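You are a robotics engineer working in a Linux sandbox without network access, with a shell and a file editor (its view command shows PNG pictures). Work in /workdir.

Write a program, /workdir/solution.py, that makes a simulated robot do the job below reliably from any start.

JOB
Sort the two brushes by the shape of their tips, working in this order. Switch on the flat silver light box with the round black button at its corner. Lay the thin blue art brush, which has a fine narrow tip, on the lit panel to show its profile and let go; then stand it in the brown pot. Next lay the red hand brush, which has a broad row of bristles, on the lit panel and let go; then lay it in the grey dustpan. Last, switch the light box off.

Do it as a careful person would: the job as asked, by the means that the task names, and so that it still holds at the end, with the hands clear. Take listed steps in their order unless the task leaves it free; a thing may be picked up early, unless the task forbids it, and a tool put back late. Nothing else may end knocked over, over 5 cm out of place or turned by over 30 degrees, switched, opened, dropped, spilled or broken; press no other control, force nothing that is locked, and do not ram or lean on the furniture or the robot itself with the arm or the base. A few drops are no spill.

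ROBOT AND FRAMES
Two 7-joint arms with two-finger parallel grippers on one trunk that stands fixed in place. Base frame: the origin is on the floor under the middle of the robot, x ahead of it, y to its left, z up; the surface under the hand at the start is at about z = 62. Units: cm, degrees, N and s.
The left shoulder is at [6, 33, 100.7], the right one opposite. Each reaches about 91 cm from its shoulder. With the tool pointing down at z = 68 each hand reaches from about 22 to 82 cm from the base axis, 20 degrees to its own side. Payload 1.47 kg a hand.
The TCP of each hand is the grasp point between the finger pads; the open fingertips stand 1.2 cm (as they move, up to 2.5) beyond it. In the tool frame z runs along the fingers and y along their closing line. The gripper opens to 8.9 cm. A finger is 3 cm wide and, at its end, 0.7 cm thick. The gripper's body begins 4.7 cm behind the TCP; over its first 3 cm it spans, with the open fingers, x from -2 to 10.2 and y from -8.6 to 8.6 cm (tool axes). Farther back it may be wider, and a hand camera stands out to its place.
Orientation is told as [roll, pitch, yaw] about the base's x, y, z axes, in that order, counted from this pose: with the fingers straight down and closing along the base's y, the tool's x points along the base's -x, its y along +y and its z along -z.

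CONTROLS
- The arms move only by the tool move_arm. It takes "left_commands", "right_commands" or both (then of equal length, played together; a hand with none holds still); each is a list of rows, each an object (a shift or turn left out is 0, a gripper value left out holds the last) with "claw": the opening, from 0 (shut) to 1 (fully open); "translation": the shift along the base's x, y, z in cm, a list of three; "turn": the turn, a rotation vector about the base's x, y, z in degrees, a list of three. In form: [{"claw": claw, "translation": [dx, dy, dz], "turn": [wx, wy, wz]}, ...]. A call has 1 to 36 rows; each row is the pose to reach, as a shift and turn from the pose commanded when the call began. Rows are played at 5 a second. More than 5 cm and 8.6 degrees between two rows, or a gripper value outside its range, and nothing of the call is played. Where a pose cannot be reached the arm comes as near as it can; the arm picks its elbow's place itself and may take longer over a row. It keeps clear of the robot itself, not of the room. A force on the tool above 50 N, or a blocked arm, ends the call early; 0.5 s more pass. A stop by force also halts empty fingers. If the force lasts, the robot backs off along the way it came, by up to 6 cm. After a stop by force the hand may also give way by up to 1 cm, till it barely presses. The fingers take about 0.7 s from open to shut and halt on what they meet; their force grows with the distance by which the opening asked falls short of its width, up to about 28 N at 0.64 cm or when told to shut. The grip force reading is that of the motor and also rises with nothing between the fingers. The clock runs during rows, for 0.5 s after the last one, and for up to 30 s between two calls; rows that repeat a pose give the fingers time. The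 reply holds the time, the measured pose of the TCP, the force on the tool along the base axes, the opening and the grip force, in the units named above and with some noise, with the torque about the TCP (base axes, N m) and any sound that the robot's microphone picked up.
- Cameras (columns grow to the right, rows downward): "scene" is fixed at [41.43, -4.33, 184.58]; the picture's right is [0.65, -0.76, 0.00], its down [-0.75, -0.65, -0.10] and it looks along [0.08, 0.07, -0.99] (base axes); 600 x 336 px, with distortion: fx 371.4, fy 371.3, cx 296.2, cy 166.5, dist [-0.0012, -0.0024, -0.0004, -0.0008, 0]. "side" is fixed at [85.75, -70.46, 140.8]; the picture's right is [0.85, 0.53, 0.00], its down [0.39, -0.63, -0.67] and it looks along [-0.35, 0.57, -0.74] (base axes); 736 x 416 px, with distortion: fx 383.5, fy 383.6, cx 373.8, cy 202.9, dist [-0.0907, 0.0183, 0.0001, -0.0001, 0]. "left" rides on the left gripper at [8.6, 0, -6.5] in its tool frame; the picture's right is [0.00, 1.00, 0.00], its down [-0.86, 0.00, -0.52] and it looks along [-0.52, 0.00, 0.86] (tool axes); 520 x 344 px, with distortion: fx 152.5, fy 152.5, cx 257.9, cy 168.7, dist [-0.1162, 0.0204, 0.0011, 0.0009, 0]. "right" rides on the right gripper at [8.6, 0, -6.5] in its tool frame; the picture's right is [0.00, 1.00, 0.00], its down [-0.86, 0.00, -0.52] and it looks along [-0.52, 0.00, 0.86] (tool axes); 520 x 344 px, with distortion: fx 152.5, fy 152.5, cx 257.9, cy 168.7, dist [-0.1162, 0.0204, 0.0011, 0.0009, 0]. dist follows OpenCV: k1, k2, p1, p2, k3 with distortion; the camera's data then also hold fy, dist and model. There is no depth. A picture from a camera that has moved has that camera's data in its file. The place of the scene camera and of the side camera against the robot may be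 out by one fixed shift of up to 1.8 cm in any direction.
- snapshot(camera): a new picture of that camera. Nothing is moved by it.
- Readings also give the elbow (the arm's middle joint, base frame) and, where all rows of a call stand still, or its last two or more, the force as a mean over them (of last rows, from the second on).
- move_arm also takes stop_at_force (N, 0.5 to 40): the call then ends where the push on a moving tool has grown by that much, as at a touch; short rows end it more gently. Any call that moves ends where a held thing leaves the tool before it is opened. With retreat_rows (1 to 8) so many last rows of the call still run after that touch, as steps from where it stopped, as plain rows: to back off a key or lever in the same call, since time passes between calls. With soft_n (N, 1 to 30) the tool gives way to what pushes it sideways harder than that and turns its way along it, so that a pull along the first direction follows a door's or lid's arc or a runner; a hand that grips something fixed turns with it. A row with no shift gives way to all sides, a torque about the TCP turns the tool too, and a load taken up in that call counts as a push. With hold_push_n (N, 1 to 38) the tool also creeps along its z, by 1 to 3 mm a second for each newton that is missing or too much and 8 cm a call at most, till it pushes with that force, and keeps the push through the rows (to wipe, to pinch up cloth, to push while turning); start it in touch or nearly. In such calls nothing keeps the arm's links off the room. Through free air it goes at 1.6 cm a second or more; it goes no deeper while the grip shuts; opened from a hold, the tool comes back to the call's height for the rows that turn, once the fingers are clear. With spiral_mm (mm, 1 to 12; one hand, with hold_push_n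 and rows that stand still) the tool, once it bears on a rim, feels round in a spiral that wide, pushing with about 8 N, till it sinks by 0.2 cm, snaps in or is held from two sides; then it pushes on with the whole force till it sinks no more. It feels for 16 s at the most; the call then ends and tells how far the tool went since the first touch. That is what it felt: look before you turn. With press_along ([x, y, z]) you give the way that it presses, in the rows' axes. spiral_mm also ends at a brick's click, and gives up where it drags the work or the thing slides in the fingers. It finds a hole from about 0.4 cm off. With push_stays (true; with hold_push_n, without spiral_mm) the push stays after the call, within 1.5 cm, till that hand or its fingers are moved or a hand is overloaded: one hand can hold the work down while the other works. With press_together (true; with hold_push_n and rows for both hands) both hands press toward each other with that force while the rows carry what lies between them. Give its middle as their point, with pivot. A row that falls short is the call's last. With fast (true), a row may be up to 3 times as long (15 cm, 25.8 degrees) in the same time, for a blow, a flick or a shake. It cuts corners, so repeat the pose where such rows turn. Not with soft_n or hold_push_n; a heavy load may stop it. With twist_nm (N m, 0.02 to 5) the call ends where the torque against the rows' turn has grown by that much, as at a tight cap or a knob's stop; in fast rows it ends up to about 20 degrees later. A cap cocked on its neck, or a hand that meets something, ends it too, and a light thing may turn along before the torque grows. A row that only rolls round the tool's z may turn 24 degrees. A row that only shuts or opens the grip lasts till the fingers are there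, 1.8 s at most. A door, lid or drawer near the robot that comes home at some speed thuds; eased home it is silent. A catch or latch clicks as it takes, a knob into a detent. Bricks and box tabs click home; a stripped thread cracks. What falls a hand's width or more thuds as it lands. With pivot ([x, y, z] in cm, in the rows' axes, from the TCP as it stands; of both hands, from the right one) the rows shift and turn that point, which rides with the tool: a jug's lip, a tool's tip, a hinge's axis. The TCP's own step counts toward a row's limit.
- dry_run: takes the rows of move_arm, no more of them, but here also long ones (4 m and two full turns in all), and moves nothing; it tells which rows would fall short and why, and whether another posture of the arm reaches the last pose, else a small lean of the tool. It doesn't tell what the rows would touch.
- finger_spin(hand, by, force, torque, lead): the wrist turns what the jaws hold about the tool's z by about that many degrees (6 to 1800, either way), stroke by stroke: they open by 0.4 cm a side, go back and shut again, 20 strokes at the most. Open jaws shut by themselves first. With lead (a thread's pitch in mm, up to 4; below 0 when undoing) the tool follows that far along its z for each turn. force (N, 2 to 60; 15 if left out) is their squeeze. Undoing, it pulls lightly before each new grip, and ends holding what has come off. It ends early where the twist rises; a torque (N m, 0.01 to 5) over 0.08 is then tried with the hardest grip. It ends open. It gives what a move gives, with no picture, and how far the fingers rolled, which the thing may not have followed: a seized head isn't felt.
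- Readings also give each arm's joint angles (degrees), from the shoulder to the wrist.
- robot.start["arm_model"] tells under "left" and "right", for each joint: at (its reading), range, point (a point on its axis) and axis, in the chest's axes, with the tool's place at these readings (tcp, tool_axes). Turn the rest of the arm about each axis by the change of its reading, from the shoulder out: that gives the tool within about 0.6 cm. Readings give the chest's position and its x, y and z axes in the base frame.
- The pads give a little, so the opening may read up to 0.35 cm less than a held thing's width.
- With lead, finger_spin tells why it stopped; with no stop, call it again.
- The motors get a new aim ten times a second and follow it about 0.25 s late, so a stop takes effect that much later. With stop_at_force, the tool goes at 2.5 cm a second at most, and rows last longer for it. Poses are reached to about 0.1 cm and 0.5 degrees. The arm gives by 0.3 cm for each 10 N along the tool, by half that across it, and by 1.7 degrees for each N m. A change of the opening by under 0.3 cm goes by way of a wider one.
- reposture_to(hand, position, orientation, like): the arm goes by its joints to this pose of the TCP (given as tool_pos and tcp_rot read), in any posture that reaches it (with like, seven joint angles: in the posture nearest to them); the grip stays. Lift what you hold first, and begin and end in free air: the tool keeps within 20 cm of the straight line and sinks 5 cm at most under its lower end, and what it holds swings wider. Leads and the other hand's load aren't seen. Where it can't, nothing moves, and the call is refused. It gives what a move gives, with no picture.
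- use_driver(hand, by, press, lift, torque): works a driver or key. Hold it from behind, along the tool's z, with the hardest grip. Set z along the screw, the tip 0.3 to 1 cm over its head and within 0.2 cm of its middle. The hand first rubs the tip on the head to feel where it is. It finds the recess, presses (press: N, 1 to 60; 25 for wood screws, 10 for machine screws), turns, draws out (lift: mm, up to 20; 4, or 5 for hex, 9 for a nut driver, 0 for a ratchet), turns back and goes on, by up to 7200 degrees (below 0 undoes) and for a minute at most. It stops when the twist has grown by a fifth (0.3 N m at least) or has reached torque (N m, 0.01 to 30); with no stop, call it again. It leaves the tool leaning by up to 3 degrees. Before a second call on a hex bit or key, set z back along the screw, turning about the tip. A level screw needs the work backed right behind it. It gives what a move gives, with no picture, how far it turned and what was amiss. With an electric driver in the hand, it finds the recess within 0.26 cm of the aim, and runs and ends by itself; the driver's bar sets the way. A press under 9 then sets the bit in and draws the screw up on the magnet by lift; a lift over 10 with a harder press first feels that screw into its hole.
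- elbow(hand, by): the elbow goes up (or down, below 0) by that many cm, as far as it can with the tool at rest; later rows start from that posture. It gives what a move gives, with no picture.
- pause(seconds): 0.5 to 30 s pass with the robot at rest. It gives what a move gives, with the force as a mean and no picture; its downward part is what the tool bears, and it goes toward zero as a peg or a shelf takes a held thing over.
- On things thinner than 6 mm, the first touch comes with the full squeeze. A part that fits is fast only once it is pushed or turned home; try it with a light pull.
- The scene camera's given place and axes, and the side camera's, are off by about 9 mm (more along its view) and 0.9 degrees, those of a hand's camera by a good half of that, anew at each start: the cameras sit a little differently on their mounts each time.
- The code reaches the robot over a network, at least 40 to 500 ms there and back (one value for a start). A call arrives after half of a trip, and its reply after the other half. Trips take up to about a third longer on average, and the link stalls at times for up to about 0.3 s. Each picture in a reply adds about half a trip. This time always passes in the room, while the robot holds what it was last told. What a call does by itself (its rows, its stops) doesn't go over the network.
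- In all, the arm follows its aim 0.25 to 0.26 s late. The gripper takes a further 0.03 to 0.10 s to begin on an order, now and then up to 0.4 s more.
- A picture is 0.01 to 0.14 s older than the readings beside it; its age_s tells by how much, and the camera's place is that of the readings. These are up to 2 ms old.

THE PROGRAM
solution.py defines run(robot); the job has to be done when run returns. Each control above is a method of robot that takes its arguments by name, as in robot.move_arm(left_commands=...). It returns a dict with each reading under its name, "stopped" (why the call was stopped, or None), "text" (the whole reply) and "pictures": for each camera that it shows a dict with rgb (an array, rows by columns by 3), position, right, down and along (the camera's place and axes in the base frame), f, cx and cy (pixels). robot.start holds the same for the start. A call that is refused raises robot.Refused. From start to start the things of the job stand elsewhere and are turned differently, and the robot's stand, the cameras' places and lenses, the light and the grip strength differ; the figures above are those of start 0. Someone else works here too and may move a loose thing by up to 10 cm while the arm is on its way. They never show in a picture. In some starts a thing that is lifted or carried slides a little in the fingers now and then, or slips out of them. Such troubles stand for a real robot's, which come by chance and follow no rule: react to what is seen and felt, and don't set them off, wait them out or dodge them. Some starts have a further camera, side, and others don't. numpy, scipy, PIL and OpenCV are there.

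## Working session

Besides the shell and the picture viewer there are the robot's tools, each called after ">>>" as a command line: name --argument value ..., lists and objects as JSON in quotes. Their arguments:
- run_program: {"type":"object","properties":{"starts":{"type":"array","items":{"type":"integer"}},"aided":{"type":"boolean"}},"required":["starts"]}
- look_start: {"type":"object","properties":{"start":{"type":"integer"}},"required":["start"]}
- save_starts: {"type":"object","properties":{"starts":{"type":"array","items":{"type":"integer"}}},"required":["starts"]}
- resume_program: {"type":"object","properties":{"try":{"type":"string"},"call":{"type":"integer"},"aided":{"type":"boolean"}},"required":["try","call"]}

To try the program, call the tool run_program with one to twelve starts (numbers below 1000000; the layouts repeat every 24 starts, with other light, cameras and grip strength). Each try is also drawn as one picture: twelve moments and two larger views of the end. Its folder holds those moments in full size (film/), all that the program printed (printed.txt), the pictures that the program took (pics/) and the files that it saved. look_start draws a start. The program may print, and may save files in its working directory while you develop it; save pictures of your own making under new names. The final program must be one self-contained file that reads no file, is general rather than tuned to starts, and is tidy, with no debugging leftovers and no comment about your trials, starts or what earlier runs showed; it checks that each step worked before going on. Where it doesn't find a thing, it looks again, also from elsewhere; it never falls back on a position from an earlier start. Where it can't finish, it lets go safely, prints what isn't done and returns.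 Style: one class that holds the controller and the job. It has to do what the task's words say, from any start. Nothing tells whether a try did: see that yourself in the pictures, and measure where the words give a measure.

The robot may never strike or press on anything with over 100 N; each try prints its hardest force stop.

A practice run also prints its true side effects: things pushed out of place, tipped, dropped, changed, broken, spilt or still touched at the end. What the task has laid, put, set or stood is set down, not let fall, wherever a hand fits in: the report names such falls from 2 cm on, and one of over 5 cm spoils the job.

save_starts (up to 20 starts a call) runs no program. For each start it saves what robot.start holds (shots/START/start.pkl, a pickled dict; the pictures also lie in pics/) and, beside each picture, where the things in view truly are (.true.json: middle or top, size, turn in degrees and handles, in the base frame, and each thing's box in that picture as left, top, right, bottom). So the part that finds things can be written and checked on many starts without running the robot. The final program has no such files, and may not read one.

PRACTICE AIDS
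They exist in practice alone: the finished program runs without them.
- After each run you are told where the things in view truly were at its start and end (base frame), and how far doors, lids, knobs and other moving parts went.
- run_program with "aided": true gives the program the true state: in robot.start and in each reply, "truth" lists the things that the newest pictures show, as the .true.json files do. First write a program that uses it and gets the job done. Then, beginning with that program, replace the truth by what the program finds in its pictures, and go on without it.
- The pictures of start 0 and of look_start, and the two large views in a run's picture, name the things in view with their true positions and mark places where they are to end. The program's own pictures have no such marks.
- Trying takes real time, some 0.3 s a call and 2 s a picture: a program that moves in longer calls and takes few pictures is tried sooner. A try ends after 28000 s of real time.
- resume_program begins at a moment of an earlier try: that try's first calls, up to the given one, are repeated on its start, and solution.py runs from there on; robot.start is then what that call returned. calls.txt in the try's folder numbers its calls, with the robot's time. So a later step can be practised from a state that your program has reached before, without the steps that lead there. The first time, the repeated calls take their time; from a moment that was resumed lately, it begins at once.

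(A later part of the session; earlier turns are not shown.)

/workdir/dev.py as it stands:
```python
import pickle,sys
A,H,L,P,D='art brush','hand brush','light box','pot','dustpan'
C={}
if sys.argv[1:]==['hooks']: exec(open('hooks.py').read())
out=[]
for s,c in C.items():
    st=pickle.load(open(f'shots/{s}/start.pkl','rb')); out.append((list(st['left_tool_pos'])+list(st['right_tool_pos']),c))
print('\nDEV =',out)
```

```bash
cd /workdir; ls; wc -l src/*; cat build.sh; cat src/10_head.py src/20_arm.py
```

```text
bd.py
build.sh
debug_tail.py
dev.py
dm.py
ds.py
e2.sh
ec.py
ed.py
ef.py
es.py
ev.py
hooks.py
kin.py
layouts.pkl
lg.py
m.py
mm.py
mont.py
pics
probe_base.py
res0.pkl
res16.pkl
rp.py
runs
sb.sh
shots
solution.py
src
start0
t1.py
t2.py
t3.py
t4.py
t5.py
t6.py
t7.py
t8.py
tab.py
tp.py
tv.py
tvs.py
v
vis.py
  163 src/10_head.py
  133 src/20_arm.py
  366 src/30_vision.py
  220 src/40_plan.py
  108 src/50_move.py
  295 src/60_job.py
 1285 total
#!/bin/bash
cd /workdir
if [ "$1" = final ]; then cat src/*.py > solution.py; else cat src/*.py debug_tail.py > solution.py; python3 dev.py $1 >> solution.py; fi
python3 -c "import solution" && wc -l solution.py
"""Sort two brushes by the shape of their tips, showing each on a light box first.

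Units are cm and degrees in the base frame. A tool pose is [x, y, z, yaw, tilt]: yaw is the
heading that the hand camera faces, and a positive tilt swings the fingers toward it.
A thing's pose is [x, y, z of what it rests on, yaw].
"""
import cv2
import numpy as np
from scipy.spatial.transform import Rotation

HANDS = ("left", "right")
CAMERAS = ("scene", *HANDS)
SIDE = {"left": 1, "right": -1}
DESK_Z = 62.0
DESK_HALF = np.array([34.75, 48.5])
FULL_OPENING = 8.9
TOOL_DOWN = np.diag([-1.0, 1.0, -1.0])
FINGERTIPS = np.array([[1.5, -4.8, 0.93], [1.5, 4.8, 0.93]])  # as the hand camera sees them, open
# Balls that fill an arm's links: a joint, a radius, and shifts from that joint along the last five axes.
LINK_BALLS = np.array([
    (1, 8.0, 0, 0, 0, 0, 0), (1, 8.0, -10, 0, 0, 0, 0), (1, 7.0, -20, 0, 0, 0, 0), (2, 7.0, 0, 0, 0, 0, 0),
    (3, 6.5, 0, 0, 0, 0, 0), (3, 6.5, 0, 7.5, 0, 0, 0), (4, 7.0, 0, 5, 30, 0, 0), (4, 6.5, 0, 0, 24, 0, 0),
    (4, 6.0, 0, 0, 16, 2, 0), (4, 5.0, 0, 0, 8, 8, 0), (5, 5.5, 0, 0, 0, 7.5, 0), (5, 6.0, 0, 0, 0, 0, 0),
    (6, 6.0, 0, 0, 0, 0, 9)])
WOOD_TONE = np.array([4.89, 4.72, 4.565])  # log colour of the desk under neutral light

BOX_HEIGHT = 2.2
BOX_HALF = np.array([16.0, 21.0])
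BUTTON = np.array([-14.0, -16.5, 2.4])  # in the light box's frame
PANEL_MIDDLE = np.array([0.9, 0.0, BOX_HEIGHT])
PANEL_HALF = np.array([12.6, 18.5])
POT_RADIUS, POT_HEIGHT, POT_FLOOR = 3.8, 8.5, 0.7
PAN_FLOOR = 0.3
ART_HALF, ART_RADIUS = 11.25, 0.45  # the art brush's x points to its tip
ART_PROFILE = np.array([  # along it, over shaft, ferrule and hairs: how blue it looks, and how dark
    [-11.6, -10.8, -5.0, 2.0, 4.6, 5.3, 7.7, 8.5, 10.0, 11.5],
    [0.0, 0.15, 0.55, 0.85, 0.7, 0.2, 0.15, -0.25, -0.25, 0.0],
    [0.0, 0.2, 0.5, 0.7, 0.6, 0.3, 0.25, 0.6, 0.5, 0.0]])
PAN_MIDDLE = np.array([3.7, 0.0, PAN_FLOOR])  # the dustpan's x points to its lip
HAND_WEIGHT, HAND_BALANCE = 2.3, 3.7  # the hand brush's weight in N, and where along it that acts
ON_SIDE = {"brush on its left": 1, "brush on its right": -1}  # the hand brush on a side: where its back faces in y
LEAN = 12.0  # of the art brush as it is let go in the pot

# What to keep clear of: the margin wanted, and blocks (middle, half sizes, rounding) in the thing's frame.
SOLIDS = {
    "robot": (4.0, [(0, 0, 37, 15, 46, 37, 0)]),
    "desk": (6.0, [(0, 97, 50, 200, 40, 150, 0), (76, 0, 50, 40, 200, 150, 0),  # the walls of its corner
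                   (0, -101, 0, 200, 40, 18, 0), (-90, -101, 0, 50, 40, 45, 0)]),  # the bench beside it
    "light box": (1.5, [(0, 0, 1.1, 16, 21, 1.1, 0)]),
    "pot": (2.0, [(0, 0, 4.25, 0, 0, 4.25, POT_RADIUS)]),
    "dustpan": (2.0, [(-3.9, 0, 2.9, 0.8, 12.2, 2.9, 0), (-10.6, 0, 5.5, 6.6, 1.3, 1, 0)]
                + [(x, y, top / 2, 2.2, 0.4, top / 2, 0) for y in (-11.8, 11.8)
                   for x, top in ((-2, 5.5), (2.4, 5.2), (6.8, 3.4), (11.2, 1.6))]),
    "art brush": (1.0, [(0, 0, ART_RADIUS, ART_HALF, ART_RADIUS, ART_RADIUS, 0)]),
    "standing brush": (3.0, [(0, 0, 12, 0, 0, 12, 11)]),
    "hand brush": (2.0, [(6.3, 0, 3.9, 7.9, 1.8, 3.9, 0), (-7.8, 0, 6.5, 6.4, 1.2, 1.2, 0)]),  # x to its head
    "brush on its back": (2.0, [(6.3, 0, 3.4, 7.9, 1.8, 3.4, 0), (-7.8, 0, 1.2, 6.4, 1.2, 1.2, 0)]),
    **{form: (2.0, [(6.3, 0, 1.8, 7.9, 3.0, 1.8, 0), (-7.8, 3.7 * back, 3.0, 6.4, 1.0, 0.6, 0)])
       for form, back in ON_SIDE.items()},
}
LOOKS = {"light box": ("light box", "lit panel")}
LOOKS_ONCE_HANDLED = {"art brush": ("art brush", "standing brush"),
                      "hand brush": ("hand brush", "brush on its back", *ON_SIDE)}
TOO_COSTLY = 14.0
MOVABLE = ("pot", "dustpan", "hand brush", "art brush")
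HOME = {"art brush": "pot", "hand brush": "dustpan"}
WIDTH = {"art brush": 0.9, "hand brush": 3.6, "brush on its back": 3.6, **dict.fromkeys(ON_SIDE, 6.0)}
TIP_HEIGHTS = {"art brush": [0.12], "hand brush": [3.8], "brush on its back": [1.0, 2.5],
               **dict.fromkeys(ON_SIDE, [0.7, 2.5])}  # of the fingers above a brush's support, the best first
SKEWS = {"art brush": (0, -25, 25, -45, 45), "hand brush": (0, -15, 15, -30, 30),
         "brush on its back": (0, -25, 25)}
FINGER_CORNER = 1.3
HOVER = 12.0


class BrushSorter:
    """Finds the things with the cameras, plans on a model of the arms, and does the job."""

    def __init__(self, robot):
        self.robot = robot
        self.readings = dict(robot.start)
        self.arms = {hand: self.arm_model(hand) for hand in HANDS}
        self.aim = {hand: self.measured(hand) for hand in HANDS}  # the pose last commanded
        self.shapes = self.make_shapes()
        self.solids = dict(SOLIDS)
        self.camera_shift = {hand: np.zeros(3) for hand in HANDS}
        self.wood = {}
        self.rays = {}
        self.things = {"robot": np.zeros(4)}  # poses
        self.doubt = {}  # how far each pose may be out
        self.form = {}  # how a brush lies, as a key of the shapes and solids
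        self.holder = None
        self.held = None
        self.grasp = None  # the tool's pose in the held thing's frame
        self.way_back = {}  # for a hand that is down at its work, the clear pose that it came from
        self.dead_ends = {hand: [] for hand in HANDS}  # tool poses to which no way was found
        self.handled = set()
        self.shining = False

    # ------------------------------------------------------------------ geometry

    @staticmethod
    def ramp(value, low, high):
        return np.clip((value - low) / (high - low), 0.0, 1.0)

    @staticmethod
    def wrap(angle):
        return (angle + 180.0) % 360.0 - 180.0

    @classmethod
    def near(cls, pose, other, distance, angle=180):
        return np.linalg.norm(pose[:3] - other[:3]) < distance and abs(cls.wrap(pose[3] - other[3])) <= angle

    @staticmethod
    def grid(*axes):
        return np.stack(np.meshgrid(*axes, indexing="ij"), -1).reshape(-1, len(axes)).astype(float)

    @staticmethod
    def heading(yaw):
        angle = np.radians(yaw)
        return np.stack([np.cos(angle), np.sin(angle), np.zeros_like(angle)], -1)

    @staticmethod
    def to_base(pose, point):
        """Points of a thing's frame in the base frame."""
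        pose, point = np.asarray(pose), np.asarray(point)
        cos, sin = np.cos(np.radians(pose[..., 3])), np.sin(np.radians(pose[..., 3]))
        return np.stack([pose[..., 0] + cos * point[..., 0] - sin * point[..., 1],
                         pose[..., 1] + sin * point[..., 0] + cos * point[..., 1],
                         pose[..., 2] + point[..., 2]], -1)

    @staticmethod
    def to_local(pose, point):
        """Points of the base frame in a thing's frame."""
        cos, sin = np.cos(np.radians(pose[3])), np.sin(np.radians(pose[3]))
        return (np.asarray(point) - pose[:3]) @ np.array([[cos, -sin, 0], [sin, cos, 0], [0, 0, 1]])

    @classmethod
    def compose(cls, pose, inner):
        """A thing's or tool's pose, given in another thing's frame, in the base frame."""
        pose, inner = np.asarray(pose, float), np.asarray(inner, float)
        place = cls.to_base(pose, inner)
        rest = np.broadcast_to(inner[..., 3:], place.shape[:-1] + inner[..., 3:].shape[-1:]).copy()
        rest[..., 0] += pose[..., 3]
        return np.concatenate([place, rest], -1)

    @classmethod
    def backed_off(cls, pose, distance):
        """Tool poses drawn back along the fingers."""
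        pose = np.array(pose, float)
        pose[..., :3] -= distance * cls.tool_axes(pose)[..., 2]
        return pose

    @classmethod
    def tool_axes(cls, pose):
        """The tool's x, y and z as columns."""
        pose = np.asarray(pose, float)
        ahead, tilt = cls.heading(pose[..., 3]), np.radians(pose[..., 4:5])
        up = np.array([0.0, 0.0, 1.0])
        x = -np.cos(tilt) * ahead - np.sin(tilt) * up
        z = np.sin(tilt) * ahead - np.cos(tilt) * up
        return np.stack([x, np.cross(z, x), z], -1)

    # ------------------------------------------------------------------ model of the arms

    def arm_model(self, hand):
        model = self.robot.start["arm_model"][hand]
        chest = np.array(self.readings["chest position"])
        turn = np.array(self.readings["chest axes"])
        axes = np.array(model["axis"]) @ turn
        return {"at": np.array(model["at"]), "range": np.array(model["range"]),
                "points": np.array(model["point"]) @ turn + chest,
                "axes": axes / np.linalg.norm(axes, axis=1, keepdims=True),
                "tcp": np.array(model["tcp"]) @ turn + chest,
                "tool": (np.array(model["tool_axes"]) @ turn).T}

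    def joints(self, hand):
        return np.array(self.readings[hand + "_joint angles"])

    def opening(self, hand):
        return self.readings[hand + "_width"]

    def measured(self, hand):
        """The TCP's place and axes."""
        turn = Rotation.from_euler("xyz", self.readings[hand + "_tcp_rot"], degrees=True)
        return np.array(self.readings[hand + "_tool_pos"]), turn.as_matrix() @ TOOL_DOWN

    def pose(self, hand):
        _, pitch, yaw = self.readings[hand + "_tcp_rot"]
        pose = np.array([*self.readings[hand + "_tool_pos"], yaw, -pitch])
        return self.wound(hand, pose, self.joints(hand)[6])

    def azimuth(self, hand, pose):
        offset = pose[..., :2] - self.arms[hand]["points"][1, :2]
        return np.degrees(np.arctan2(offset[..., 1], offset[..., 0]))

    def wound(self, hand, pose, wrist=0.0):
        """Poses with yaw counted as the last joint winds, so that a steady turn keeps off its stops."""
        pose = np.array(pose, float)
        middle = self.azimuth(hand, pose) + SIDE[hand] * (wrist + 180)
        pose[..., 3] = middle + self.wrap(pose[..., 3] - middle)
        return pose

    def chain(self, hand, joints):
        """TCP, tool axes, and each joint's point and axis, for rows of joint angles."""
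        arm = self.arms[hand]
        turn = np.tile(np.eye(3), (len(joints), 1, 1))
        shift = np.zeros((len(joints), 3))
        points, axes = [], []
        for point, axis, angle in zip(arm["points"], arm["axes"], np.radians(joints - arm["at"]).T):
            points.append(turn @ point + shift)
            axes.append(turn @ axis)
            cross = np.cross(np.eye(3), axis)
            angle = angle[:, None, None]
            turn = turn @ (np.eye(3) + np.sin(angle) * cross + (1 - np.cos(angle)) * (cross @ cross))
            shift = points[-1] - turn @ point
        return turn @ arm["tcp"] + shift, turn @ arm["tool"], np.stack(points, 1), np.stack(axes, 1)

    def follow(self, hand, joints, paths, swivel=1.0):
        """Joint angles and misses along tool paths [path, step, 5], by least joint motion.

        That is how the arm itself moves; with swivel 0 the third joint is held still.
        """
        joints = np.tile(joints, (len(paths), 1)) if joints.ndim == 1 else joints
        ease = np.array([1, 1, swivel, 1, 1, 1, 1])
        trail, misses = [], []
        for goal in paths.transpose(1, 0, 2):
            goal_axes = self.tool_axes(goal)
            for _ in range(2):
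                tcp, tool, points, axes = self.chain(hand, joints)
                twist = np.cross(tool, goal_axes, axis=1).sum(2) / 2
                error = np.hstack([goal[:, :3] - tcp, 30 * twist])
                rates = np.concatenate([np.cross(axes, tcp[:, None] - points), 30 * axes], 2) * ease[:, None]
                normal = rates.transpose(0, 2, 1) @ rates + np.eye(6)
                step = np.degrees(rates @ np.linalg.solve(normal, error[..., None]))[..., 0] * ease
                joints = joints + step / np.maximum(1, np.abs(step).max(1, keepdims=True) / 25)
            trail.append(joints)
            misses.append(np.linalg.norm(error, axis=1))
        return np.stack(trail, 1), np.stack(misses, 1)

    def posture(self, hand, poses):
        """Joint angles and misses for rows of tool poses, with the elbow straight above the arm."""
        azimuth = self.azimuth(hand, poses)
        joints = np.tile([0.0, 25, 0, 105, 0, 50, 0], (len(poses), 1))
        joints[:, 0] = -SIDE[hand] * azimuth
        joints[:, 6] = self.wrap(SIDE[hand] * (poses[:, 3] - azimuth) - 180)
        trail, misses = self.follow(hand, joints, np.repeat(poses[:, None], 4, 1), swivel=0.0)
        return trail[:, -1], misses[:, -1]

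    @staticmethod
    def finger_reach(opening):
        """How far the fingertips stand beyond the TCP."""
        return np.sqrt(5.5 ** 2 - (opening / 2 - 0.9) ** 2) - 3.0

    def hand_balls(self, opening):
        """Balls [x, y, z, radius] that fill the gripper and its camera, in the tool frame."""
        tip, inner = self.finger_reach(opening), opening / 2
        finger = [(x, inner + 0.4, tip - 0.6, 0.55) for x in (-1, 0, 1)]
        finger += [(x, inner + 0.6, tip - back, 0.75) for x in (-0.8, 0.8) for back in (1.6, 2.7)]
        finger += [(x, inner + 1.1, tip - 4.1, 1.1) for x in (-0.6, 0.6)]
        finger += [(0, inner + 2.6, tip - 6.1, 1.5), (0, inner / 2 + 3.0, tip / 2 - 7.6, 1.7),
                   (0, inner / 2 + 1.2, tip / 2 - 6.4, 1.4), (0, 2.4, -10.6, 3.7)]
        body = [(0, 0, -15, 4.6), (-5, 0, -12, 3.6), (0, 0, -20, 5.0),
                (5, 0, -13, 2.0), (7, 0, -10.5, 1.8), (8.6, 0, -7.3, 2.6)]
        return np.array(finger + [(x, -y, z, r) for x, y, z, r in finger] + body)

    def arm_balls(self, hand, joints, carried):
        """Balls [row, ball, 4] that fill the arm's links, followed by those riding on the tool."""
        tcp, tool, points, axes = self.chain(hand, joints)
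        links = points[:, LINK_BALLS[:, 0].astype(int)] + SIDE[hand] * LINK_BALLS[:, 2:] @ axes[:, 2:]
        riding = tcp[:, None] + carried[:, :3] @ tool.transpose(0, 2, 1)
        middles, radii = np.concatenate([links, riding], 1), np.append(LINK_BALLS[:, 1], carried[:, 3])
        return np.dstack([middles, np.broadcast_to(radii, middles.shape[:2])])

    def thing_balls(self, name):
        """Balls that fill a brush, in its own frame."""
        balls = []
        for block in self.solids[self.form.get(name, name)][1]:
            middle, half = np.array(block[:3]), np.array(block[3:6])
            radius = half.min()
            spans = [np.linspace(-h, h, 1 + int(np.ceil(h))) for h in half - radius]
            balls.append(self.grid(*spans, radius) + [*middle, 0])
        return np.vstack(balls)

    def carried_balls(self, hand):
        """What the hand holds and the gripper itself, in the tool frame."""
        balls = self.hand_balls(self.opening(hand))
        if hand != self.holder:
            return balls
        load = self.thing_balls(self.held)
        load[:, :3] = (load[:, :3] - self.grasp[:3]) @ self.tool_axes(self.grasp)
        return np.vstack([load, balls])

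    def present_balls(self, hand):
        return self.arm_balls(hand, self.joints(hand)[None], self.carried_balls(hand))[0]
```

```bash
cd /workdir; cat src/30_vision.py
```

```text
    # ------------------------------------------------------------------ cameras

    @staticmethod
    def distort(view, x, y):
        k1, k2, p1, p2, k3 = view["dist"]
        square = x * x + y * y
        gain = 1 + square * (k1 + square * (k2 + square * k3))
        return (x * gain + 2 * p1 * x * y + p2 * (square + 2 * x * x),
                y * gain + 2 * p2 * x * y + p1 * (square + 2 * y * y))

    def project(self, view, points):
        """Columns and rows of base-frame points; those behind the lens fall outside the picture."""
        seen = (points - view["origin"]).astype(np.float32) @ view["axes"].T.astype(np.float32)
        depth = np.maximum(seen[..., 2], 1e-3)
        x, y = np.clip(seen[..., 0] / depth, -3, 3), np.clip(seen[..., 1] / depth, -3, 3)
        x, y = self.distort(view, x, y)
        return x * view["f"][0] + view["centre"][0], y * view["f"][1] + view["centre"][1]

    def unproject(self, view, pixels):
        """Unit rays of pixels, in the camera's axes."""
        goal = (pixels - view["centre"]) / view["f"]
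        plain = goal.copy()
        for _ in range(40):
            plain += 0.5 * (goal - np.stack(self.distort(view, plain[..., 0], plain[..., 1]), -1))
        rays = np.concatenate([plain, np.ones_like(plain[..., :1])], -1)
        return rays / np.linalg.norm(rays, axis=-1, keepdims=True)

    def lens(self, camera, picture):
        axes = np.array([picture["right"], picture["down"], picture["along"]], float)
        axes /= np.linalg.norm(axes, axis=1, keepdims=True)
        return {"camera": camera, "axes": axes,
                "origin": np.array(picture["position"]) + self.camera_shift.get(camera, np.zeros(3)) @ axes,
                "f": (float(picture["f"]), float(picture.get("fy", picture["f"]))),
                "centre": (float(picture["cx"]), float(picture["cy"])),
                "dist": [float(k) for k in picture.get("dist", np.zeros(5))]}

    def snapshot(self, camera):
        return self.robot.snapshot(camera=camera)["pictures"][camera]

    def look(self, camera):
        return self.make_view(camera, self.snapshot(camera))

    def calibrate(self, hand, pictures):
        """Correct a hand camera's place by where it sees the open fingertips."""
        levels = [picture["rgb"].max(2).astype(np.float32) for picture in pictures]
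        levels = [level / max(np.percentile(level[200:280, 140:380], 10), 1) for level in levels]
        for level in [np.max(levels, 0)] + levels:
            dark = cv2.morphologyEx((level[175:] < 1.55).astype(np.uint8), cv2.MORPH_OPEN, np.ones((3, 3)))
            labels = cv2.connectedComponents(dark)[1]
            tips = []
            for first, last in ((150, 230), (285, 365)):
                counts = np.bincount(labels[60:90, first:last].ravel(), minlength=2)
                rows, columns = np.nonzero(labels[:, first:last] == counts[1:].argmax() + 1)
                if len(rows):
                    tips.append([first + columns[rows < rows.min() + 5].mean(), 175 + rows.min()])
            if len(tips) < 2 or abs(tips[0][1] - tips[1][1]) > 3 or tips[0][1] < 180:
                continue
            view = self.lens(hand, pictures[-1])
            tcp, tool = self.measured(hand)
            rays = self.unproject(view, np.array(tips)) @ view["axes"]
            across = np.eye(3) - rays[:, :, None] * rays[:, None]
            ends = tcp + FINGERTIPS @ tool.T
            shift = np.linalg.solve(across.sum(0), np.einsum("nij,nj->i", across, ends)) - view["origin"]
            if np.linalg.norm(shift) < 2.5:
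                self.camera_shift[hand] += view["axes"] @ shift
                return

    def unhidden(self, view, rays):
        """Which rays pass the arms and what they hold."""
        clear = np.ones(rays.shape[:2], bool)
        for hand in HANDS:
            balls = self.present_balls(hand)
            own = hand == view["camera"]
            for *middle, radius in balls[len(LINK_BALLS):-3] if own else balls:
                offset = middle - view["origin"]
                room = offset @ offset - (radius + (0.2 if own else 1.0)) ** 2
                if room > 0:
                    clear &= rays @ offset < np.sqrt(room)
        return clear

    def wood_tone(self, camera, tones, on_desk):
        """The desk's log colour, against which all colours are judged whatever the light."""
        if camera not in self.wood:
            bright = tones[tones[..., 1] > np.percentile(tones[..., 1], 40)]
            warmth = bright[:, 0] - bright[:, 2]
            grey = np.median(bright[warmth < np.percentile(warmth, 40)], 0)
            self.wood[camera] = grey - grey[1] + WOOD_TONE
        for slack in (0.06, 0.04):
            change = tones - self.wood[camera]
            alike = on_desk & (np.abs(np.diff(change)) < slack).all(-1) & (np.abs(change[..., 1]) < 0.7)
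            if alike.sum() > 200:
                self.wood[camera] = np.median(tones[alike], 0)
        return self.wood[camera]

    def make_view(self, camera, picture):
        """A picture with its lens and, for each colour, a map from -1 (no) over 0 (hidden) to 1."""
        view = self.lens(camera, picture)
        rgb = picture["rgb"]
        height, width = rgb.shape[:2]
        if camera not in self.rays:
            pixels = np.stack(np.meshgrid(np.arange(1.0, width, 3), np.arange(1.0, height, 3)), -1)
            self.rays[camera] = self.unproject(view, pixels)
        rays = self.rays[camera] @ view["axes"]
        clear = self.unhidden(view, rays)
        ground = view["origin"] + rays * (view["origin"][2] - DESK_Z) / np.maximum(-rays[..., 2:], 1e-3)
        tone = np.log(cv2.GaussianBlur(rgb.astype(np.float32), (0, 0), 0.6) + 3)
        tone -= self.wood_tone(camera, tone[1::3, 1::3], clear & self.on_desk(ground, 0)).astype(np.float32)
        light = tone.mean(2)
        red_green, green_blue = tone[..., 0] - tone[..., 1], tone[..., 1] - tone[..., 2]
        warmth = red_green + green_blue
        ramp = self.ramp
        level = rgb.astype(np.float32).mean(2)
        around = cv2.morphologyEx(level, cv2.MORPH_CLOSE, np.ones((13, 13)))
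        white = ramp(level, 200, 220)
        streak = ramp(around - level, 8, 50) * ramp(around, 205, 220)  # a thin shadow on the lit panel
        glare = ramp(cv2.blur(white, (45, 45)), 0.0, 0.4)  # which washes colours out
        red = ramp((red_green - np.maximum(green_blue, 0)) * (1 + glare), 0.18, 0.45)
        olive = np.maximum(ramp((green_blue - red_green) * (1 + glare), 0.03, 0.13), streak * (1 - red))
        neutral = np.maximum(ramp(-warmth, 0.10, 0.28), white)
        colours = {
            "wood": ramp(-np.abs(warmth), -0.28, -0.10) * ramp(-red_green, -0.25, -0.12) * ramp(light, -0.7, -0.4),
            "warm": ramp(warmth, -0.25, 0.0),
            "silver": neutral * ramp(light, -0.35, -0.1),
            "grey": neutral * ramp(-light, -0.3, -0.1) * ramp(light, -1.0, -0.6),
            "black": ramp(-light, 0.45, 0.95) * ramp(-red_green, -0.3, -0.1),
            "dark": ramp(-light, -0.05, 0.65),
            "red": red,
            "maroon": ramp(red_green, 0.05, 0.2) * ramp(-green_blue, 0.0, 0.1),
            "brown": ramp(green_blue, 0.05, 0.2) * ramp(red_green, -0.02, 0.08),
            "bristly": ramp(cv2.blur(olive, (5, 5)), 0.05, 0.45),
            "cool": np.maximum(ramp(-warmth, 0.0, 0.8) * (1 - white), streak),
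            "blue": np.maximum(ramp(-green_blue, 0.22, 0.42) * ramp(-warmth, 0.3, 0.5), streak),
            "white": white,
        }
        seen = np.kron(clear, np.ones((3, 3), np.float32))
        seen = cv2.copyMakeBorder(seen, 0, 3, 0, 3, cv2.BORDER_REPLICATE)[:height, :width]
        view["maps"] = {name: (2 * value - 1).astype(np.float32) * seen for name, value in colours.items()}
        view["maps"].update(seen=np.ascontiguousarray(seen), tone=tone, level=level)
        return view

    def sample(self, view, points, *names):
        """The named maps' values where base-frame points appear."""
        columns, rows = self.project(view, points)
        count = columns.size
        block = [np.resize(axis.astype(np.float32), (count // 1024 + 1, 1024)) for axis in (columns, rows)]
        values = [cv2.remap(view["maps"][name], *block, cv2.INTER_LINEAR) for name in names]
        values = [v.reshape(-1, *v.shape[2:])[:count].reshape(columns.shape + v.shape[2:]) for v in values]
        return values[0] if len(names) == 1 else values

    # ------------------------------------------------------------------ finding things

    def make_shapes(self):
        """For each form of a thing: the least score, search steps (cm, degrees), turn of symmetry, and parts.

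        A part is (colour, weight, points); a weight below 0 says that the colour is absent there.
        """
        grid, span = self.grid, np.linspace

        def ring(radius, z, count=16):
            return radius * self.heading(np.arange(count) * 360 / count) + [0, 0, z]

        def frame(x, y, z):
            return np.vstack([grid([-x, x], span(-y, y, 14), z), grid(span(-x, x, 11), [-y, y], z)])

        def ends(reach):
            return np.vstack([grid(reach, 0, 5.2), grid(np.negative(reach), 0, 7.0)])

        shaft = span(-7.5, 7.5, 14)
        head, handle = span(-0.5, 13.4, 10), span(-13.4, -2.5, 8)
        leaning = span([3.0, 0, 8.8], [6.6, 0, 13.6], 8)  # the shaft above the pot's rim
        beside = np.vstack([leaning + step for step in ([0, 1, 0], [0, -1, 0], [0.8, 0, -0.6], [-0.8, 0, 0.6])])
        shapes = {
            "light box": (0.5, 2.0, 6, 180, [
                ("silver", 3, np.vstack([frame(15.3, 20.3, 2.2), frame(8, 12, 2.2)[::3]])),
                ("wood", 1, frame(17.8, 22.8, 1.0)), ("silver", -2, frame(17.0, 22.0, 1.5))]),
            "lit panel": (0.5, 1.5, 6, 180, [
                ("white", 1, np.vstack([frame(*PANEL_HALF - inset, BOX_HEIGHT) for inset in (0.8, 3)])),
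                ("white", -1, frame(*PANEL_HALF + 0.8, BOX_HEIGHT))]),
            "button": (0.35, 0.3, 360, 360, [
                ("dark", 1, np.vstack([ring(0.55, 0, 8), ring(0.25, 0, 4)])), ("dark", -1, ring(1.3, 0))]),
            "art brush": (0.22, 0.4, 3, 180, [
                ("cool", 3, grid(shaft, 0, ART_RADIUS)), ("blue", 2, grid(shaft, 0, ART_RADIUS)),
                ("cool", -3, grid(shaft, [-1.0, 1.0], ART_RADIUS)),
                ("blue", -0.5, grid([-9.2, -8.6, 8.6, 9.2], 0, ART_RADIUS))]),
            "standing brush": (0.45, 0.5, 5, 360, [("blue", 1, leaning), ("blue", -0.5, beside)]),
            "hand brush": (0.55, 0.8, 5, 360, [
                ("red", 3, grid(head, [-1.0, 0, 1.0], 5.6)), ("red", 2, grid(handle, [-0.4, 0.4], 6.7)),
                ("red", -2, grid(head, [-2.6, 2.6], 5.6)), ("red", -2, grid(handle, [-1.7, 1.7], 6.7)),
                ("red", 1, ends([13.0, 13.4, 13.8])), ("red", -1, ends([14.6, 15.2, 16.0])),
                ("wood", -1, grid(span(1, 11, 6), 0, [2, 3.5]))]),
            "brush on its back": (0.4, 0.8, 5, 360, [
                ("bristly", 3, grid(head[1:], [-1.0, 1.0], 5.5)), ("red", 3, grid(handle[:-2], 0, 1.2)),
                ("red", -2, grid(handle[:-2], [-1.8, 1.8], 1.2)), ("red", -2, grid(head[1:-1], 0, 6.0)),
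                ("wood", -1, grid(head, [-1.0, 1.0], 2.0)), ("white", -1, grid(head, [-1.0, 1.0], 2.0)),
                ("red", -1, grid([-14.8, -15.6], 0, 1.0)), ("bristly", -1, grid(15.5, [-1.0, 1.0], [2.0, 5.5]))]),
            "pot": (0.4, 0.8, 360, 360, [
                ("brown", 2, np.vstack([ring(2.7, z, 8) for z in (1, 3, 5)])), ("brown", 2, ring(3.2, 8.2)),
                ("brown", -2, ring(4.5, 8.5)), ("brown", -1, ring(4.3, 0.3))]),
            "dustpan": (0.5, 1.2, 5, 360, [
                ("grey", 2, grid([1, 5, 9], span(-9, 9, 5), 0.3)), ("grey", 1, grid(12.2, span(-10, 10, 9), 0.3)),
                ("black", 3, grid([13.7, 16.5], span(-11.3, 11.3, 9), 0.3)),
                ("black", -1, grid(17.9, span(-11, 11, 9), 0)),
                ("black", -1, grid([15.5, 16.7], [-13.0, 13.0], 0)),
                ("grey", 1, grid(span(-15, -6, 6), 0, 5.3)),
                ("wood", 1, grid(span(-15, -9, 4), [-2.5, 2.5], 5.3))]),
        }
        grip = span([-13.2, 4.0, 2.2], [-2.5, 3.35, 2.2], 9)
        parts = [("red", 3, grid(head, 2.3, 3.4)), ("red", 2, grip), ("bristly", 3, grid(head, [-1.6, 0.4], 3.0)),
                 ("red", -2, grid(head, 0.8, 3.4)), ("red", -1, grid(head[2:], 4.2, 1.0)),
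                 ("red", -2, np.vstack([grip + [0, 1.6, 0], grip - [0, 1.6, 0]])),
                 ("red", 1, np.array([[13.2, 2.3, 3.4], [-13.5, 4.0, 1.8]])),
                 ("red", -1, np.array([[15.1, 2.3, 2.0], [-15.0, 4.0, 1.8]]))]
        for form, back in ON_SIDE.items():
            shapes[form] = (0.5, 0.8, 5, 360, [(*part[:2], part[2] * [1, back, 1]) for part in parts])
        return shapes

    def agreement(self, view, parts, poses):
        """How well a thing at these poses explains the picture (-1 to 1), and the share in sight."""
        total = sum(abs(weight) for _, weight, _ in parts)
        score, share = 0.0, 0.0
        for colour, weight, points in parts:
            value, seen = self.sample(view, self.to_base(poses[:, None], points), colour, "seen")
            score = score + weight * value.mean(1) / total
            share = share + abs(weight) * seen.mean(1) / total
        return score, share

    def match(self, view, form, middle, radius, least_share=0.5):
        """The pose within a radius that best explains the picture: (pose, score, share in sight), or None."""
        least_score, step, turn, symmetry, parts = self.shapes[form]
        offsets = self.grid(*[np.arange(-radius, radius + step / 2, step)] * 2, 0)
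        places = middle[:3] + offsets[np.linalg.norm(offsets, axis=1) <= radius + step]
        places = places[self.on_desk(places, 3.0)]
        if not len(places):
            return None
        if form != "button":
            places[:, 2] = DESK_Z if form in LOOKS["light box"] else self.ground(places)
        colour, _, points = parts[0]
        promise = self.sample(view, places + [0, 0, points[:, 2].mean()], colour)
        places = places[np.argsort(-promise)[:1000]]
        yaws = np.arange(0, symmetry, turn)
        poses = np.column_stack([np.repeat(places, len(yaws), 0), np.tile(yaws, len(places))])
        if form in LOOKS_ONCE_HANDLED["hand brush"]:
            poses[:, 2] = self.ground(self.to_base(poses, [HAND_BALANCE, 0, 0]))
        sparse = [(colour, weight, points[::1 + len(points) // 20]) for colour, weight, points in parts]
        scores = self.agreement(view, sparse, poses)[0]
        around = np.arange(-2, 3) / 2
        nudges = self.grid(around * step, around * step, 0, around * turn if turn < 360 else 0)
        found = []
        for _ in range(4):
            pose = poses[scores.argmax()]
            alike = np.abs(self.wrap(poses[:, 3] - pose[3])) < 20
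            scores[alike & (np.linalg.norm(poses[:, :2] - pose[:2], axis=1) < 4 * step)] = -1
            for scale in (1.5, 1.0, 0.5, 0.3):
                trials = pose + nudges * scale
                value = self.agreement(view, parts, trials)[0]
                weight = np.exp((value - value.max()) / 0.004)
                pose = weight @ trials / weight.sum()
            score, share = self.agreement(view, parts, pose[None])
            found.append((pose, float(score[0]), float(share[0])))
        pose, score, share = max(found, key=lambda hit: hit[1])
        if share < least_share or score < share * (least_score + 0.3 * (1 - share)):
            return None
        return pose, score, share

    def fit_desk(self, views):
        """The desk's pose, square to the light box, from its back and side edges."""
        def edges(x, y):
            return np.vstack([self.grid(np.linspace(-30, 30, 16), [-y, y], 0),
                              self.grid(x, np.linspace(-44, 44, 23), 0)])

        parts = [("warm", -np.sign(offset), edges(*DESK_HALF + offset)) for offset in (-3, -1, 1, 3)]
        box = self.things["light box"]
        box = box + [0, 0, 0, 180 * (self.heading(box[3]) @ box[:3] < 0)]
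        poses = self.compose(box, self.grid(np.arange(-18, 19), np.arange(-27, 28), 0, 0))
        return poses[sum(self.agreement(view, parts, poses)[0] for view in views).argmax()]

    def on_desk(self, places, beyond):
        if "desk" not in self.things:
            return (places[..., 0] > 12) & (np.hypot(places[..., 0], places[..., 1]) < 110)
        return (np.abs(self.to_local(self.things["desk"], places)[..., :2]) < DESK_HALF + beyond).all(-1)

    def ground(self, places):
        """The height of the desk or the light box under these places."""
        on_box = (np.abs(self.to_local(self.things["light box"], places)[..., :2]) < BOX_HALF).all(-1)
        return DESK_Z + BOX_HEIGHT * on_box

    def face_box(self, view, pose):
        """Turn a light box's outline so that its button is at the right corner."""
        if "light box" in self.things:
            return pose + [0, 0, 0, 180 * (abs(self.wrap(pose[3] - self.things["light box"][3])) > 90)]
        best, faced = 0, None
        for turned in (pose, pose + [0, 0, 0, 180]):
            hit = self.match(view, "button", self.to_base(turned, BUTTON), 2.0)
            if hit and hit[1] > best:
                best, faced = hit[1], turned
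        return faced

    def face_art_brush(self, view, shaft):
        """The art brush's pose on the line of its shaft, from how blue and how dark that line is."""
        along = np.arange(-20, 20, 0.2)
        strip = self.to_base(shaft, self.grid(along, np.linspace(-1.4, 1.4, 15), ART_RADIUS))
        tone, seen = self.sample(view, strip.reshape(-1, 15, 3), "tone", "seen")
        left, right = tone[:, :2].mean(1), tone[:, -2:].mean(1)
        plain = (seen.min(1) > 0.9) & (np.abs(left - right).max(1) < 0.35)
        contrast = tone.mean(1) - (left + right) / 2
        measured = np.stack([contrast[:, 2] - contrast[:, 0], -contrast.mean(1)]) * plain
        middles, sides = self.grid(np.arange(-9, 9, 0.1), [1, -1]).T
        places = sides[:, None] * (along - middles[:, None])
        expected = np.stack([np.interp(places, ART_PROFILE[0], row) for row in ART_PROFILE[1:]], 1) * plain
        sizes = np.linalg.norm(expected, axis=2) * np.linalg.norm(measured, axis=1)
        fits = ((expected * measured).sum(2) / np.maximum(sizes, 1e-6)) @ [0.6, 0.4]
        best = fits.argmax()
        if fits[best] < 0.7:
            return None
        return self.compose(shaft, [middles[best], 0, 0, 90 - 90 * sides[best]])

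    def find_lamp(self, views):
        """Keep clear of the dark red shade over the desk: the space that looks so from every side."""
        points = self.to_base(self.things["desk"], self.grid(
            np.arange(-30, 36, 1.5), np.arange(-48, 55, 1.5), np.arange(20, 52, 1.5)))
        votes = np.array([self.sample(view, points, "maroon") for view in views])
        hull = points[((votes > 0.3).sum(0) >= 2) & (votes > -0.3).all(0)]
        if len(hull) < 40:
            return False
        middle = np.median(hull, 0)
        hull = hull[np.linalg.norm(hull - middle, axis=1) < 13]
        self.things["lamp"] = np.append(hull.mean(0), 0)
        self.solids["lamp"] = (5.0, [(0, 0, 1, 0, 0, 9, 8)])
        return True

    def spot(self, view, name, form, reach, least_share):
        """Look for one form of a thing, within reach of where it was or anywhere: (pose, score, share), or None."""
        if form == "standing brush":
            return self.match(view, form, self.things["pot"], 0.5, least_share)
        middle, radius = (self.things[name], reach) if reach else (np.array([45, 0, DESK_Z]), 95)
        hit = self.match(view, form, middle, radius, least_share)
        if not hit:
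            return None
        pose = hit[0]
        if name == "light box":
            pose = self.face_box(view, pose)
            if form == "lit panel" and pose is not None:
                pose = self.compose(pose, [-PANEL_MIDDLE[0], 0, 0, 0])
        elif form == "art brush":
            pose = self.face_art_brush(view, pose)
        return None if pose is None else (pose, *hit[1:])

    def notice(self, views, name, reach=None, least_share=0.65):
        """Update a thing's pose from the best of these pictures; tells whether any showed it."""
        found = []
        for view in views:
            for form in (LOOKS_ONCE_HANDLED if name in self.handled else LOOKS).get(name, [name]):
                hit = self.spot(view, name, form, reach, least_share)
                if hit:
                    pose, score, share = hit
                    distance = np.linalg.norm(pose[:3] - view["origin"])
                    doubt = (0.3 + 0.0006 * distance ** 2 if view["camera"] in HANDS else 3.0) / share ** 3
                    found.append((score - 0.05 * doubt, doubt, form if form in self.solids else name, pose))
        if not found:
            return False
        _, doubt, form, pose = max(found, key=lambda hit: hit[0])
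        known = self.doubt.get(name, np.inf)
        if doubt <= known + 0.3 or not self.near(pose, self.things[name], doubt + known):
            self.things[name], self.form[name], self.doubt[name] = pose, form, doubt
        return True
```

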